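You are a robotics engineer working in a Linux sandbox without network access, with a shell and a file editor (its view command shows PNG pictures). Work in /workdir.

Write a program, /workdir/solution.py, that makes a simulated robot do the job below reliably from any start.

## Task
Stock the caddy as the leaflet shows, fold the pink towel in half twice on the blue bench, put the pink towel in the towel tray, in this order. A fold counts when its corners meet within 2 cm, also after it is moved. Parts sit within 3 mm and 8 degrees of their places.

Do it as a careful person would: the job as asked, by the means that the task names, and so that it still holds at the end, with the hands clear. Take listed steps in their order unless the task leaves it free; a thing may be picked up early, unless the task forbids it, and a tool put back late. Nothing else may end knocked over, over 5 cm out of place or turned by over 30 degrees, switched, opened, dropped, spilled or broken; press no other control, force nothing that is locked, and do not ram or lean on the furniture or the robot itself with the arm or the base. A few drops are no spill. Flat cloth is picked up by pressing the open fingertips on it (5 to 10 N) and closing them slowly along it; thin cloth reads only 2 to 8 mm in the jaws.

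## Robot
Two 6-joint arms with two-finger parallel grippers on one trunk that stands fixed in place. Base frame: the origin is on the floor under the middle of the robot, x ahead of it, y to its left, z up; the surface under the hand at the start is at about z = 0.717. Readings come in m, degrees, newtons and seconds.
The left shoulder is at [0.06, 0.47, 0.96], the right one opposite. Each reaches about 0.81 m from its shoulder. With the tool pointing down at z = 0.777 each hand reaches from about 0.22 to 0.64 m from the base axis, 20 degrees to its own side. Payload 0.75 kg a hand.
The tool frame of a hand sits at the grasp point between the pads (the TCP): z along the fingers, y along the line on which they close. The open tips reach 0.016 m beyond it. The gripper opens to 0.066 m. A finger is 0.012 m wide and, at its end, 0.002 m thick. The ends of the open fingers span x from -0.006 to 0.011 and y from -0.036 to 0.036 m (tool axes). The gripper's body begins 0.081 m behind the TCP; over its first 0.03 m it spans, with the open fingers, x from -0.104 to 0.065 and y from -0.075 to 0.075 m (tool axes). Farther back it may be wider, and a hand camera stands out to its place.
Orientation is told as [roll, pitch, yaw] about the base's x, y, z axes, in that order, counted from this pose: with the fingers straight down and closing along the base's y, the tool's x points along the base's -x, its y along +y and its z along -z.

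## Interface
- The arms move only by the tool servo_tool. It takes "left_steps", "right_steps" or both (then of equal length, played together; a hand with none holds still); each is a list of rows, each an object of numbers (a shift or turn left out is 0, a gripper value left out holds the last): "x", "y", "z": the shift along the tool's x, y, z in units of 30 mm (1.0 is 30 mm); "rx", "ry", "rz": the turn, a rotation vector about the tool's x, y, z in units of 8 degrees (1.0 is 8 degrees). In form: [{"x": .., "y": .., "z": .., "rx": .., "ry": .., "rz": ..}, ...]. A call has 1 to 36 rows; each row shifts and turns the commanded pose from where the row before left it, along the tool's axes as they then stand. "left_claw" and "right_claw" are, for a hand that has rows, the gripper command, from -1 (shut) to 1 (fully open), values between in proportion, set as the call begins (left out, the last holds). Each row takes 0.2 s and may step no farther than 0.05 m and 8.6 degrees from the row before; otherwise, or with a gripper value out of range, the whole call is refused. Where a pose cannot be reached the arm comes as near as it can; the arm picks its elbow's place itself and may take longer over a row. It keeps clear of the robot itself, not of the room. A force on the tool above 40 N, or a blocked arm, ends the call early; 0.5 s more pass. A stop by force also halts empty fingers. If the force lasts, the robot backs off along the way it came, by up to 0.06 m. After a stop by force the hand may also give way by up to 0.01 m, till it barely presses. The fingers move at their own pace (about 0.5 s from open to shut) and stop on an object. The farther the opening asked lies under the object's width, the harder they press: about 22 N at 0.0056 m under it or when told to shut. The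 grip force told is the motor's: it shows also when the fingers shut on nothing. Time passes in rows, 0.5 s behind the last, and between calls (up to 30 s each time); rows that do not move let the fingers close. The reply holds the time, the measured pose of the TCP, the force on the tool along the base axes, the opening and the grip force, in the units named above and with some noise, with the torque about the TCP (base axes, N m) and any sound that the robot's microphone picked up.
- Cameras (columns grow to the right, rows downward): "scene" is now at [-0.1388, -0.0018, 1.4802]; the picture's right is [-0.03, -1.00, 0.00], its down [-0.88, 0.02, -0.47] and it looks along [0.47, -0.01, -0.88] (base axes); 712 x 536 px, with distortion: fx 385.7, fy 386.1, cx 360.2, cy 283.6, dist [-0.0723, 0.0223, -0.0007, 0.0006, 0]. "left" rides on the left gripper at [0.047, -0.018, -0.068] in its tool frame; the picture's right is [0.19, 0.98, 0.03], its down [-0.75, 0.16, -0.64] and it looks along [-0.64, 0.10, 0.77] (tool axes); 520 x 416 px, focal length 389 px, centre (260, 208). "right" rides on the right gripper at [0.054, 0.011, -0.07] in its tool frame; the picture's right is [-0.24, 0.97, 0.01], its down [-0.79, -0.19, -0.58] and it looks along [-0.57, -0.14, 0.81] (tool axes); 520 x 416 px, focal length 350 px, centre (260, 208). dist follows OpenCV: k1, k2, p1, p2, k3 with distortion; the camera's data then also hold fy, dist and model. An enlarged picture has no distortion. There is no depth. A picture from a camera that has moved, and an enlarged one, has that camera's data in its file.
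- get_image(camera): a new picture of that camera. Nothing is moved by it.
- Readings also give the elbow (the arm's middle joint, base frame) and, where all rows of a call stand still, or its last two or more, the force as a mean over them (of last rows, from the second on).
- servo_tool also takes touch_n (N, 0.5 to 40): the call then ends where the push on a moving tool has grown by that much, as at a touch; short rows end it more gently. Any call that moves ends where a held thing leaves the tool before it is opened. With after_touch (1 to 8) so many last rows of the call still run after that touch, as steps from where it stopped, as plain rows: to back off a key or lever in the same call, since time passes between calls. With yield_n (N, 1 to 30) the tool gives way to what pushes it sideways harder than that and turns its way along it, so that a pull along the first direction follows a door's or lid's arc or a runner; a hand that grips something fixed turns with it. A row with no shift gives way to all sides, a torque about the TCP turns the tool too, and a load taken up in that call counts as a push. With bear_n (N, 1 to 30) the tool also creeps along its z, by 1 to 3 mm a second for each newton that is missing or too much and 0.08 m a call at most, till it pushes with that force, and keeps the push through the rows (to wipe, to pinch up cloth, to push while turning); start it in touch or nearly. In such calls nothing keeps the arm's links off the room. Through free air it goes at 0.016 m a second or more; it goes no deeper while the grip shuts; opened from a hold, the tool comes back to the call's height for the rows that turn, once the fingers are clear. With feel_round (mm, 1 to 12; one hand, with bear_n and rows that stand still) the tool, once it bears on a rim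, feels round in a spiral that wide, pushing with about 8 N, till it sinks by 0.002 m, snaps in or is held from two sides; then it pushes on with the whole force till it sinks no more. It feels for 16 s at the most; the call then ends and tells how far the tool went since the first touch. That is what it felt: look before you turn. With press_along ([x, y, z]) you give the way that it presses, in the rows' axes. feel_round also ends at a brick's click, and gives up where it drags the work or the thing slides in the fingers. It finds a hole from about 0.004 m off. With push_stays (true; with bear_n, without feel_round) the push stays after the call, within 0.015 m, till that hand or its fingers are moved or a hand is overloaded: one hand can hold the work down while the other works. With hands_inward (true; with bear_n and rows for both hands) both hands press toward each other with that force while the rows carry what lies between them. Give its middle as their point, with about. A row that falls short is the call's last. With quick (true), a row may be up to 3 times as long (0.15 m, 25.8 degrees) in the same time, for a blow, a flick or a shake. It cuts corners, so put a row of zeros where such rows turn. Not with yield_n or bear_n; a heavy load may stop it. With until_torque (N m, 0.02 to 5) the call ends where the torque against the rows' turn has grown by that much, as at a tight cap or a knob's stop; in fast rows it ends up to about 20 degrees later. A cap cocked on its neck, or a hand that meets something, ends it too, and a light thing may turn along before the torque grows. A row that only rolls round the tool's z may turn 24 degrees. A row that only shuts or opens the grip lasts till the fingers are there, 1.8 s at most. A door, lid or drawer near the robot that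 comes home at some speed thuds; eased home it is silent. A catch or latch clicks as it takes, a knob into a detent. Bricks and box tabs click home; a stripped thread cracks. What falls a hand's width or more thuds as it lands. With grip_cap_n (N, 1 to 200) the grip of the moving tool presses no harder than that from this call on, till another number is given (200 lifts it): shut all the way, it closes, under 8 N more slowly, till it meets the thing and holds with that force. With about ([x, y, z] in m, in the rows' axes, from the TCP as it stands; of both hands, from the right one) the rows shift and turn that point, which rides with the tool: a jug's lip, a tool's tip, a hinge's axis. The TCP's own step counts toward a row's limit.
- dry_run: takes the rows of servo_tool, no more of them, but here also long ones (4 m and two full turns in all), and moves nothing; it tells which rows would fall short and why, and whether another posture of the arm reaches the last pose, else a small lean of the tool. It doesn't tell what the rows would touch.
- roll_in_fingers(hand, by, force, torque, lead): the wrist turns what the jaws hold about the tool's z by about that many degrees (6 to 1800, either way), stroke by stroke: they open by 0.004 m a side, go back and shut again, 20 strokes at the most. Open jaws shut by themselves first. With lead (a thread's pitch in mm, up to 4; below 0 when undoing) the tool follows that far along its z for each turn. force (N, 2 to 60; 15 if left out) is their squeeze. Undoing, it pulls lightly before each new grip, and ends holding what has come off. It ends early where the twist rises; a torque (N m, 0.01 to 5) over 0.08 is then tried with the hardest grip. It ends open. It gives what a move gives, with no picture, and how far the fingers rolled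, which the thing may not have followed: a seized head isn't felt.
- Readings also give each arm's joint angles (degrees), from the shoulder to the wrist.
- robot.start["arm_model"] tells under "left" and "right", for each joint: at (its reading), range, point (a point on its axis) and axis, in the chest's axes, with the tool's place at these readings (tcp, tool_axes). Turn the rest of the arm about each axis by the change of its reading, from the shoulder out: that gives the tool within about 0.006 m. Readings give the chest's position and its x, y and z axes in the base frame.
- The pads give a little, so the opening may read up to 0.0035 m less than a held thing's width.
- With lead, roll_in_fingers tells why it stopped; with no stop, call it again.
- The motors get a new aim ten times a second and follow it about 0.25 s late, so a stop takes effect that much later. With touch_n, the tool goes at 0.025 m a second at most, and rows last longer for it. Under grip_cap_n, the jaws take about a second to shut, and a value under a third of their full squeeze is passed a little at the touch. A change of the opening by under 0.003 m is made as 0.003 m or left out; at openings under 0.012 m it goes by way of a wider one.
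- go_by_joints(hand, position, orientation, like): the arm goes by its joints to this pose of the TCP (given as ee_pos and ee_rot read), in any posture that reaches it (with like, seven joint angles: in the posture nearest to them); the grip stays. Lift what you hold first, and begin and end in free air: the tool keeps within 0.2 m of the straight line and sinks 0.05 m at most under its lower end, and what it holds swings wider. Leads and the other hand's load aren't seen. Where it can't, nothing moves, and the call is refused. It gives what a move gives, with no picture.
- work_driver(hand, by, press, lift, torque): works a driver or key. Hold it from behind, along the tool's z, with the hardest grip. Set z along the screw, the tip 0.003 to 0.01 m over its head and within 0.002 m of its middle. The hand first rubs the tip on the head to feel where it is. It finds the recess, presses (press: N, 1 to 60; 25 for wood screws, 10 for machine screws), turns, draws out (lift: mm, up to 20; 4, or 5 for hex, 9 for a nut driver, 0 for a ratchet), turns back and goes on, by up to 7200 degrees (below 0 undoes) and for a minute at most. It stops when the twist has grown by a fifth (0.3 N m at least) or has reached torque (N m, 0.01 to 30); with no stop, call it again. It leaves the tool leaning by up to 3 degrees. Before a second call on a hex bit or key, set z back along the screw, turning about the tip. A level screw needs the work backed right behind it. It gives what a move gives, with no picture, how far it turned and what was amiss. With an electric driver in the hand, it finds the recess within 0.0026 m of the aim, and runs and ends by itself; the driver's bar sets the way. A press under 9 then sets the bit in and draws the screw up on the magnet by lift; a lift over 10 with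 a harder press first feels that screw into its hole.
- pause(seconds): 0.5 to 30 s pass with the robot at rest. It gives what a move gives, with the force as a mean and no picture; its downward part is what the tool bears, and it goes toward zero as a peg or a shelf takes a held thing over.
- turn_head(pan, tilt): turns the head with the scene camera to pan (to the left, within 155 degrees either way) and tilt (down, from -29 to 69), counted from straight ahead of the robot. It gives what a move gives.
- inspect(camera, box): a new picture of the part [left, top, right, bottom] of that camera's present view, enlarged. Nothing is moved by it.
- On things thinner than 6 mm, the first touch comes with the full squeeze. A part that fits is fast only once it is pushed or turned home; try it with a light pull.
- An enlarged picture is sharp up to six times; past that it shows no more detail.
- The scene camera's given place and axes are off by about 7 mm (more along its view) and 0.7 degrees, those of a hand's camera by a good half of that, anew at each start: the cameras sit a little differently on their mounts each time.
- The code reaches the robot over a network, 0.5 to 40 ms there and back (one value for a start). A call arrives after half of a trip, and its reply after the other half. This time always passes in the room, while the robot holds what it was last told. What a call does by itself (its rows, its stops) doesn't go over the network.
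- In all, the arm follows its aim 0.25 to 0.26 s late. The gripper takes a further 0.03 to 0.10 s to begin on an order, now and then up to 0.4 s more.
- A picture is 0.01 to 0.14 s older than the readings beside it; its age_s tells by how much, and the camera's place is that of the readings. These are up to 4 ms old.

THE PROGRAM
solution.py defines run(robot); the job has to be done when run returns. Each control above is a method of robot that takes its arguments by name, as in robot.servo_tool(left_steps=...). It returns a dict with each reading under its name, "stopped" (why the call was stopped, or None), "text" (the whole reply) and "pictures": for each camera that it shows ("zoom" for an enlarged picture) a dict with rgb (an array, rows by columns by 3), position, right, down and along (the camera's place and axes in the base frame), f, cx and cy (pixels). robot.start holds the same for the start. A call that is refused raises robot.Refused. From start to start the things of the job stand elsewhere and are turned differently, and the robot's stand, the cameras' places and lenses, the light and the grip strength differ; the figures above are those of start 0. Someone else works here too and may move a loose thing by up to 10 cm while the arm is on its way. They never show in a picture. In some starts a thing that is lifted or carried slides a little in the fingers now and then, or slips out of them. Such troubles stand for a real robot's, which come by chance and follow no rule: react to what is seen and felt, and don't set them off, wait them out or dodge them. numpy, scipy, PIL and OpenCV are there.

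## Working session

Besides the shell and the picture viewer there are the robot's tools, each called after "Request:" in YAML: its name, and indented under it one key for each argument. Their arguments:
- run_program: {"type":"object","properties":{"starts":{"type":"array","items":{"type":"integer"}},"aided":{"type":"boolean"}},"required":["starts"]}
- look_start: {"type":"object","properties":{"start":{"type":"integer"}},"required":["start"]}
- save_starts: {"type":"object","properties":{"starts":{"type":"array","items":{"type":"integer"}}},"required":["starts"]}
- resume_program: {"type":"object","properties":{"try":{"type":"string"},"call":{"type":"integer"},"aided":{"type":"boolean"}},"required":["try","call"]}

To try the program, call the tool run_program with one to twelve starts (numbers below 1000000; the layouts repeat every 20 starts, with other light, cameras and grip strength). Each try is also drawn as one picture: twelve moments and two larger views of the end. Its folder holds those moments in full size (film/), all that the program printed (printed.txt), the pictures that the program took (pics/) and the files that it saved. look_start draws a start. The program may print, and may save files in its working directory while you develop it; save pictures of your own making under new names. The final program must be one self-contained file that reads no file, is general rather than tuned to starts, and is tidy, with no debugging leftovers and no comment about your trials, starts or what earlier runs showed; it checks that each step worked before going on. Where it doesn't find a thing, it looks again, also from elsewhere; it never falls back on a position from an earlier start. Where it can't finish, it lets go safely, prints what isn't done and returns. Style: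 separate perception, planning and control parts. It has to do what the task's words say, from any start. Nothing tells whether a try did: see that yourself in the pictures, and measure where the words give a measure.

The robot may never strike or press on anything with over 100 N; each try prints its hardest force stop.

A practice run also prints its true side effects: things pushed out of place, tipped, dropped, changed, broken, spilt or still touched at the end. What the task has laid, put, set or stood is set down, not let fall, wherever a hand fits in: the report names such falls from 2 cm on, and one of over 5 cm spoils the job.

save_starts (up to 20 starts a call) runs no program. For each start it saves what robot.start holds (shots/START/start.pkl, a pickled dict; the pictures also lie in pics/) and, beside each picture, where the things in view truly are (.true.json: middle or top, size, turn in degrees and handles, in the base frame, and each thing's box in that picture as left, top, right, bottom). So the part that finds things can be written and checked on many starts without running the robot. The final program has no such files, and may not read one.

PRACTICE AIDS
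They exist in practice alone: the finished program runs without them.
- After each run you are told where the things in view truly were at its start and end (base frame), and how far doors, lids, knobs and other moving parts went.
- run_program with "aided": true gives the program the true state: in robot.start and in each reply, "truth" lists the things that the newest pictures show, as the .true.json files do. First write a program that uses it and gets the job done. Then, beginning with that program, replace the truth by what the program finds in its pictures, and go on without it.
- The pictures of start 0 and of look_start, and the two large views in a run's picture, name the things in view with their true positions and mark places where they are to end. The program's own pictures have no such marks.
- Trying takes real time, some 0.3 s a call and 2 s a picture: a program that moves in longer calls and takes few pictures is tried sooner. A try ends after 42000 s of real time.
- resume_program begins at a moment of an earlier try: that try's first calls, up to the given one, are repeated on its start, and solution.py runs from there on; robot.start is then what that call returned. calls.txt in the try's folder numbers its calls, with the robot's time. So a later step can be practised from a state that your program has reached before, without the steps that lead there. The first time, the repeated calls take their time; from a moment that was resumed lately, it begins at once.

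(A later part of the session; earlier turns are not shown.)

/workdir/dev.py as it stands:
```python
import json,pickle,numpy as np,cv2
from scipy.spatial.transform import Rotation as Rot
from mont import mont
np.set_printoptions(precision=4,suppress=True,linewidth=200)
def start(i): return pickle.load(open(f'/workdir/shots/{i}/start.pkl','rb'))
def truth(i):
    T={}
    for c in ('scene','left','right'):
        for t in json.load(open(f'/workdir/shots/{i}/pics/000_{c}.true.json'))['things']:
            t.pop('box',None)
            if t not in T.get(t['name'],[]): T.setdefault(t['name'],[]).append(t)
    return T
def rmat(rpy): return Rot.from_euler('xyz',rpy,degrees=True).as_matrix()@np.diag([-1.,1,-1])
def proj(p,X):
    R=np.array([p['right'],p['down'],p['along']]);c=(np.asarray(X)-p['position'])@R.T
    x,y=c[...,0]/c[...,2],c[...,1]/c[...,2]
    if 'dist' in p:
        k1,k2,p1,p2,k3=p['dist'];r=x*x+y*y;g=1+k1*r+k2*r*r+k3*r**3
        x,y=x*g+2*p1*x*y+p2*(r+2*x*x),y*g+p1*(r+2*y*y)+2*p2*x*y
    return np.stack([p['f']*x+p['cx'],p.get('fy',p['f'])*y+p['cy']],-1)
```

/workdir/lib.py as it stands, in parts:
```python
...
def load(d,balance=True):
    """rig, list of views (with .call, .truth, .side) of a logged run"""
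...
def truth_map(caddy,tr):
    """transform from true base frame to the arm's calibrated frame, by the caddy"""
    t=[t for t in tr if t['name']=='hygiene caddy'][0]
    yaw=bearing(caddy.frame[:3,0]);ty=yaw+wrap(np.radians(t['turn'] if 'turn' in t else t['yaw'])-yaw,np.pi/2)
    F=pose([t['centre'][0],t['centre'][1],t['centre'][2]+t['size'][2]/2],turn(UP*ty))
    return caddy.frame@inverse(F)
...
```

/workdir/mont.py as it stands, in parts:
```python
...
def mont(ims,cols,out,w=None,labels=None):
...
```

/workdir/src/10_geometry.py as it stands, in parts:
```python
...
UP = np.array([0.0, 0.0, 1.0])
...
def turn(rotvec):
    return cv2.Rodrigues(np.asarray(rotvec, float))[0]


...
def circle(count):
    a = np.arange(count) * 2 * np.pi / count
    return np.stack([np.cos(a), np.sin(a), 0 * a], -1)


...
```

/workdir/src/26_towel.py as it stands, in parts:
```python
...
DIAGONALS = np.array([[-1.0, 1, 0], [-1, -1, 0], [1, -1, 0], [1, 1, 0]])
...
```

View /workdir/tmp/m.png

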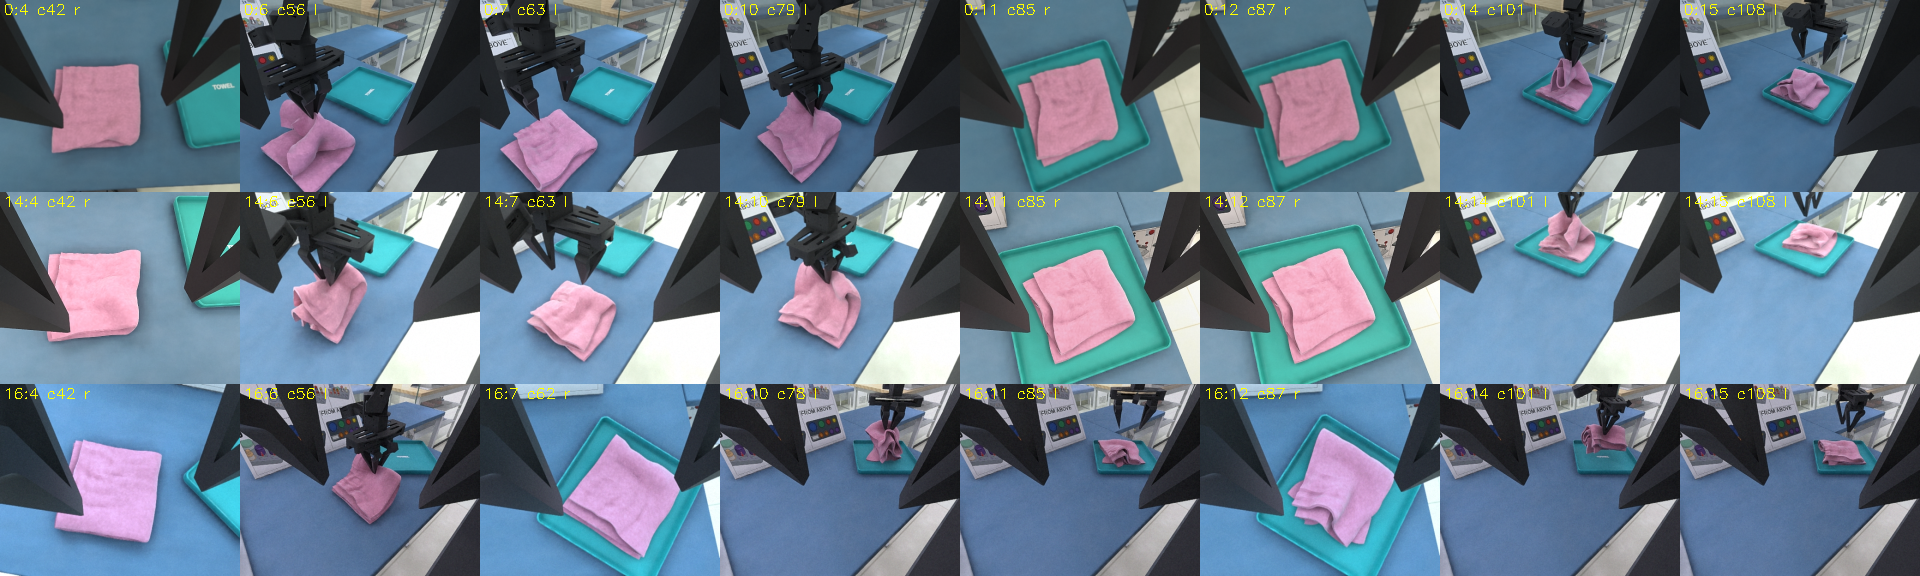

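```bash
cd /workdir && cat > tl.py <<'E'
import sys,pickle,numpy as np
np.set_printoptions(linewidth=220)
L=pickle.load(open(f'runs/{sys.argv[1]}_start{sys.argv[2]}/log.pkl','rb'));a,b=int(sys.argv[3]),int(sys.argv[4])
c0=None
for i,(n,k,r) in enumerate(L['calls']):
    t=[t for t in r.get('truth',[]) if t['name']=='pink towel']
    if not t or n!='servo_tool' or not a<=i+1<=b: continue
    s='right' if 'right_steps' in k else 'left'
    y=np.radians(r[s+'_ee_rot'][2]);c=np.array(t[0]['own_corners']);p=np.array(r[s+'_ee_pos'])
    if c0 is None: c0=c[3];p0=p;y0=y
    y-=y0;R=np.array([[np.cos(y),-np.sin(y),0],[np.sin(y),np.cos(y),0],[0,0,1]]);m=lambda v:np.round(v*1e3).astype(int).tolist()
    d=(c-c[3])@R
    print(i+1,s[0],r[s+'_finger_gap'],m(p-p0),r[s+'_force'][2],'c3',m(c[3]-c0),'x',m(d[:3,0]),'y',m(d[:3,1]),'z',m(d[:3,2]))
E
python3 tl.py 019 16 48 60; python3 tl.py 019 0 71 83; python3 tl.py 019 16 33 39;python3 tl.py 019 14 33 39; python3 - <<'E'
import pickle
L=pickle.load(open('/workdir/runs/019_start16/log.pkl','rb'))
print([t for t in L['calls'][60][2]['truth'] if 'towel' in t['name']])
E
```

```text
48 r 0.0658 [0, 0, 0] 1.9 c3 [0, 0, 0] x [1, 2, 0] y [8, 3, -11] z [5, 13, 18]
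49 r 0.0654 [0, 0, -6] 13.6 c3 [-1, -1, 0] x [2, 3, 1] y [8, 3, -11] z [5, 13, 18]
50 r 0.0495 [0, 3, -6] 10.4 c3 [0, -5, 0] x [1, 3, 1] y [7, 2, -12] z [5, 13, 18]
51 r 0.0318 [0, 4, -5] 10.7 c3 [-1, -12, 0] x [2, 3, 1] y [7, 3, -12] z [5, 13, 18]
52 r 0.0165 [0, 5, -5] 4.9 c3 [-2, -17, 0] x [2, 3, 1] y [8, 3, -11] z [5, 13, 19]
53 r 0.0092 [0, 6, -4] 5.0 c3 [-2, -18, 0] x [2, 3, 0] y [7, 2, -12] z [5, 13, 19]
54 r 0.009 [-1, 0, 9] -2.0 c3 [-1, -26, 0] x [2, 3, 0] y [7, 2, -12] z [5, 13, 19]
55 r 0.009 [0, -2, 48] -1.8 c3 [0, -44, 0] x [1, 3, -1] y [7, 3, -9] z [6, 11, 17]
57 r 0.0085 [18, -177, 49] -1.3 c3 [-64, -182, 7] x [2, 1, -5] y [3, -2, -16] z [6, 22, 30]
58 r 0.0084 [78, -231, 14] 0.6 c3 [-28, -233, 4] x [1, 2, -2] y [0, -7, -23] z [6, 12, 18]
59 r 0.0504 [80, -231, 14] 0.9 c3 [-28, -233, 4] x [2, 2, -2] y [1, -7, -21] z [6, 12, 18]
60 r 0.066 [79, -234, 112] -2.1 c3 [-28, -233, 4] x [2, 2, -1] y [1, -7, -22] z [6, 12, 18]
71 r 0.0659 [0, 0, 0] 2.4 c3 [0, 0, 0] x [0, -4, 5] y [6, 7, -28] z [6, 11, 17]
72 r 0.0658 [1, 0, -6] 11.7 c3 [0, 0, 0] x [0, -4, 5] y [6, 7, -28] z [6, 11, 17]
73 r 0.05 [1, 2, -6] 10.2 c3 [1, -5, 0] x [-1, -4, 5] y [6, 6, -28] z [6, 11, 17]
74 r 0.0318 [1, 2, -6] 9.8 c3 [1, -14, 0] x [-1, -4, 4] y [6, 7, -28] z [6, 11, 17]
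75 r 0.0194 [0, 0, -6] 13.8 c3 [1, -19, 0] x [0, -3, 4] y [5, 6, -27] z [6, 11, 17]
76 r 0.0159 [1, -1, -6] 14.3 c3 [2, -20, 0] x [-1, -4, 3] y [6, 6, -26] z [6, 11, 17]
77 r 0.0096 [0, -3, 7] -0.6 c3 [3, -24, 0] x [0, -4, 1] y [6, 6, -24] z [6, 11, 18]
78 r 0.0093 [0, 0, 48] -2.1 c3 [6, -41, 0] x [0, -3, 1] y [6, 7, -19] z [6, 11, 15]
80 r 0.0091 [41, -152, 48] -2.6 c3 [24, -170, 0] x [1, -2, 1] y [2, 3, -22] z [6, 12, 32]
81 r 0.0091 [51, -233, 16] 1.1 c3 [37, -241, 4] x [0, -3, 2] y [-2, 0, -27] z [6, 12, 18]
82 r 0.0495 [51, -233, 15] 0.6 c3 [37, -241, 4] x [0, -2, 2] y [-1, -1, -26] z [6, 12, 17]
83 r 0.0655 [50, -231, 115] -2.3 c3 [37, -241, 4] x [0, -2, 1] y [-1, -1, -26] z [6, 12, 17]
33 r 0.0108 [0, 0, 0] 0.5 c3 [0, 0, 0] x [1, -19, -29] y [8, -171, -181] z [10, 147, 124]
34 r 0.0108 [4, 53, -52] 1.1 c3 [0, 0, 0] x [1, -15, -22] y [8, -117, -124] z [10, 95, 72]
35 r 0.0108 [8, 109, -97] 0.6 c3 [0, 7, 0] x [1, -10, -21] y [8, -63, -80] z [8, 58, 34]
36 r 0.0367 [7, 124, -98] 1.6 c3 [0, 7, 0] x [1, -1, -11] y [8, 2, -33] z [7, 21, 51]
37 r 0.0658 [8, 137, -99] 0.3 c3 [0, 7, 0] x [1, 2, 0] y [8, 3, -11] z [5, 13, 18]
38 r 0.0658 [11, 169, -93] 0.0 c3 [0, 7, 0] x [1, 2, 0] y [8, 3, -11] z [5, 13, 18]
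39 r 0.0658 [12, 186, -28] 0.5 c3 [0, 7, 0] x [1, 2, 0] y [8, 3, -11] z [5, 13, 18]
33 r 0.0081 [0, 0, 0] 0.8 c3 [0, 0, 0] x [-4, 3, -5] y [6, -176, -183] z [6, 136, 127]
34 r 0.0081 [-9, 55, -53] 1.5 c3 [0, 0, 0] x [-4, -5, -12] y [6, -119, -126] z [6, 82, 72]
35 r 0.0081 [-8, 107, -99] 1.1 c3 [-1, 5, 0] x [-3, -2, -8] y [6, -71, -78] z [5, 43, 30]
36 r 0.037 [-11, 124, -99] 0.7 c3 [0, 5, 0] x [-4, -7, -7] y [6, 8, -18] z [6, 24, 35]
37 r 0.0659 [-13, 136, -98] 1.5 c3 [0, 5, 0] x [-4, -6, -6] y [6, 11, -11] z [5, 10, 17]
38 r 0.0659 [-15, 165, -89] -0.3 c3 [0, 5, 0] x [-4, -6, -6] y [6, 11, -11] z [5, 10, 17]
39 r 0.0659 [-23, 177, -21] -1.7 c3 [0, 5, 0] x [-4, -6, -6] y [6, 11, -11] z [5, 10, 17]
[{'name': 'pink towel', 'centre': [0.437, -0.319, 0.738], 'corners': [[0.442, -0.416, 0.736], [0.538, -0.325, 0.744], [0.433, -0.215, 0.735], [0.334, -0.323, 0.735]], 'top_z': 0.761, 'own_corners': [[0.433, -0.215, 0.735], [0.438, -0.22, 0.741], [0.448, -0.232, 0.747], [0.432, -0.217, 0.729]], 'lies_open': 0.27}, {'name': 'towel tray', 'top': [0.434, -0.321, 0.726], 'size': [0.2, 0.2], 'yaw': -132.0}, {'name': 'towel tray', 'centre': [0.434, -0.321, 0.732], 'size': [0.209, 0.209, 0.02], 'yaw': -132.0, 'tilt': 0, 'foot_top_z': [0.722, 0.742]}]
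```

```bash
cd /workdir && cat > an5.py <<'E'
from lib import *
ims=[]
for i in range(20):
    T=truth(i);c=np.array(T['pink towel'][0]['own_corners']);tr=[t for t in T['towel tray'] if 'centre' in t][0]
    im=np.full((260,380,3),255,np.uint8);f=lambda P:np.int32([[(.56-p[1])*330,(.86-p[0])*330] for p in P])
    def rect(t,col):
        y=np.radians(t['yaw']);C=np.array(t.get('centre',t.get('top')));cv2.polylines(im,[f(C+(DIAGONALS*[*t['size'][:2],0]/2)@turn(UP*y).T)],True,col,1)
    rect(tr,(160,160,0));cv2.polylines(im,[f(c)],True,(200,0,255),1)
    for n in T:
        if n in('blue bench','hygiene set-up board','hygiene caddy','caddy leaflet'): rect(T[n][0],(90,90,90))
        elif n not in('pink towel','towel tray'):
            for t in T[n]: cv2.circle(im,tuple(f([t.get('centre',t.get('top'))])[0].tolist()),4,(0,0,0),1)
    cv2.circle(im,tuple(f([[.06,-.47]])[0].tolist()),int(.58*330),(0,180,0),1);cv2.circle(im,tuple(f([[.06,.47]])[0].tolist()),int(.58*330),(0,180,0),1)
    cv2.putText(im,str(i),(5,250),0,.7,(0,0,255),2);ims.append(im)
mont(ims,5,'tmp/m.png')
print(set(n for i in range(20) for n in truth(i)))
E
python3 an5.py; grep -h -e pinched -e lifted -e ' up ' runs/016_start0/out.txt runs/016_start16/out.txt | cut -c1-100
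```

```text
[9 15s] pinched [([1, 1, -1], 7.6, 0.0046), ([-1, -2, -3], 4.2, 0.0045)]
[10 16s] lifted [([-2, 0, 14], -1.5, 0.0045), ([-3, 0, 14], -2.6, 0.0045)]
[28 53s] pinched [([-2, -3, -5], 6.2, 0.0069)]
[29 55s] lifted [([0, -1, 14], -1.2, 0.0041)]
[33 58s] up [[9, -95, -5], [-23, 20, 192], [-139, 6, 35], [8, -95, 0]]
[55 87s] pinched [([-4, -5, -7], -0.2, 0.0)]
[56 89s] lifted [([0, -1, 16], -1.9, 0.0)]
[59 93s] up ([[1, -2, 7], [-11, 0, 22], [-122, -226, 0]], 257)
[9 19s] pinched [([2, 0, 0], 8.3, 0.0043), ([0, -1, -2], 12.1, 0.0037)]
[10 21s] lifted [([1, 1, 14], -2.5, 0.0043), ([-1, 0, 14], -2.2, 0.0036)]
[28 63s] pinched [([0, 1, -3], 4.4, 0.0078)]
[29 64s] lifted [([0, 1, 15], -1.8, 0.0057)]
[33 68s] up [[12, -87, -9], [1, 44, 192], [-73, -6, 8], [-4, -59, 0]]
[55 96s] pinched [([-14, -21, 13], 0.1, 0.0)]
[56 97s] lifted [([-14, -21, 13], 1.2, 0.0)]
[59 101s] up ([[16, -32, 9], [-12, -22, 15], [-76, -233, 15]], 246)Traceback (most recent call last):
  File "/workdir/an5.py", line 4, in <module>
    T=truth(i);c=np.array(T['pink towel'][0]['own_corners']);tr=[t for t in T['towel tray'] if 'centre' in t][0]
                                                                ~~~~~~~~~~~~~~~~~~~~~~~~~~~~~~~~~~~~~~~~~~~~~^^^
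IndexError: list index out of range
```

View /workdir/tmp/m.png

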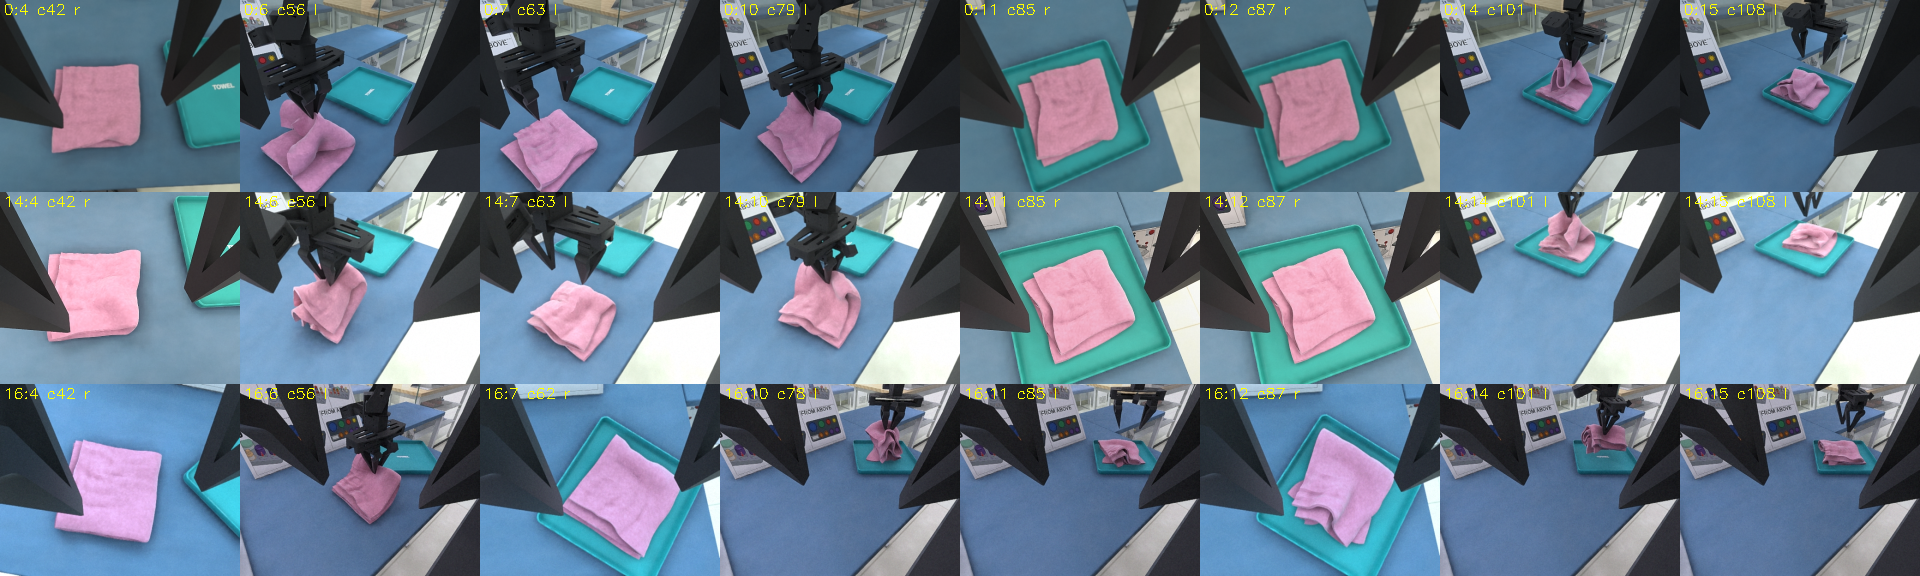

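```bash
cd /workdir && sed -i "s/tr=\[t for t in T\['towel tray'\] if 'centre' in t\]\[0\]/tr=T['towel tray'][-1]/" an5.py && python3 an5.py || rm tmp/m.png
```

```text
Traceback (most recent call last):
  File "/workdir/an5.py", line 4, in <module>
    T=truth(i);c=np.array(T['pink towel'][0]['own_corners']);tr=T['towel tray'][-1]
                                                                ~^^^^^^^^^^^^^^
KeyError: 'towel tray'
```

View /workdir/tmp/m.png

```text
The path /workdir/tmp/m.png does not exist. Please provide a valid path.
```

```bash
cd /workdir && sed -i "s/tr=T\['towel tray'\]\[-1\]/tr=T.get('towel tray',[dict(top=[0,0,0],yaw=0,size=[0,0])])[-1]/" an5.py && python3 an5.py
```

```text
{'floss dispenser', 'hygiene set-up board', 'caddy leaflet', 'blue bench', 'mixing pot', 'polish tub', 'hygiene caddy', 'microbrush tube', 'varnish bottle', 'mouthwash beaker', 'towel tray', 'pink towel', 'brushing timer'}
```

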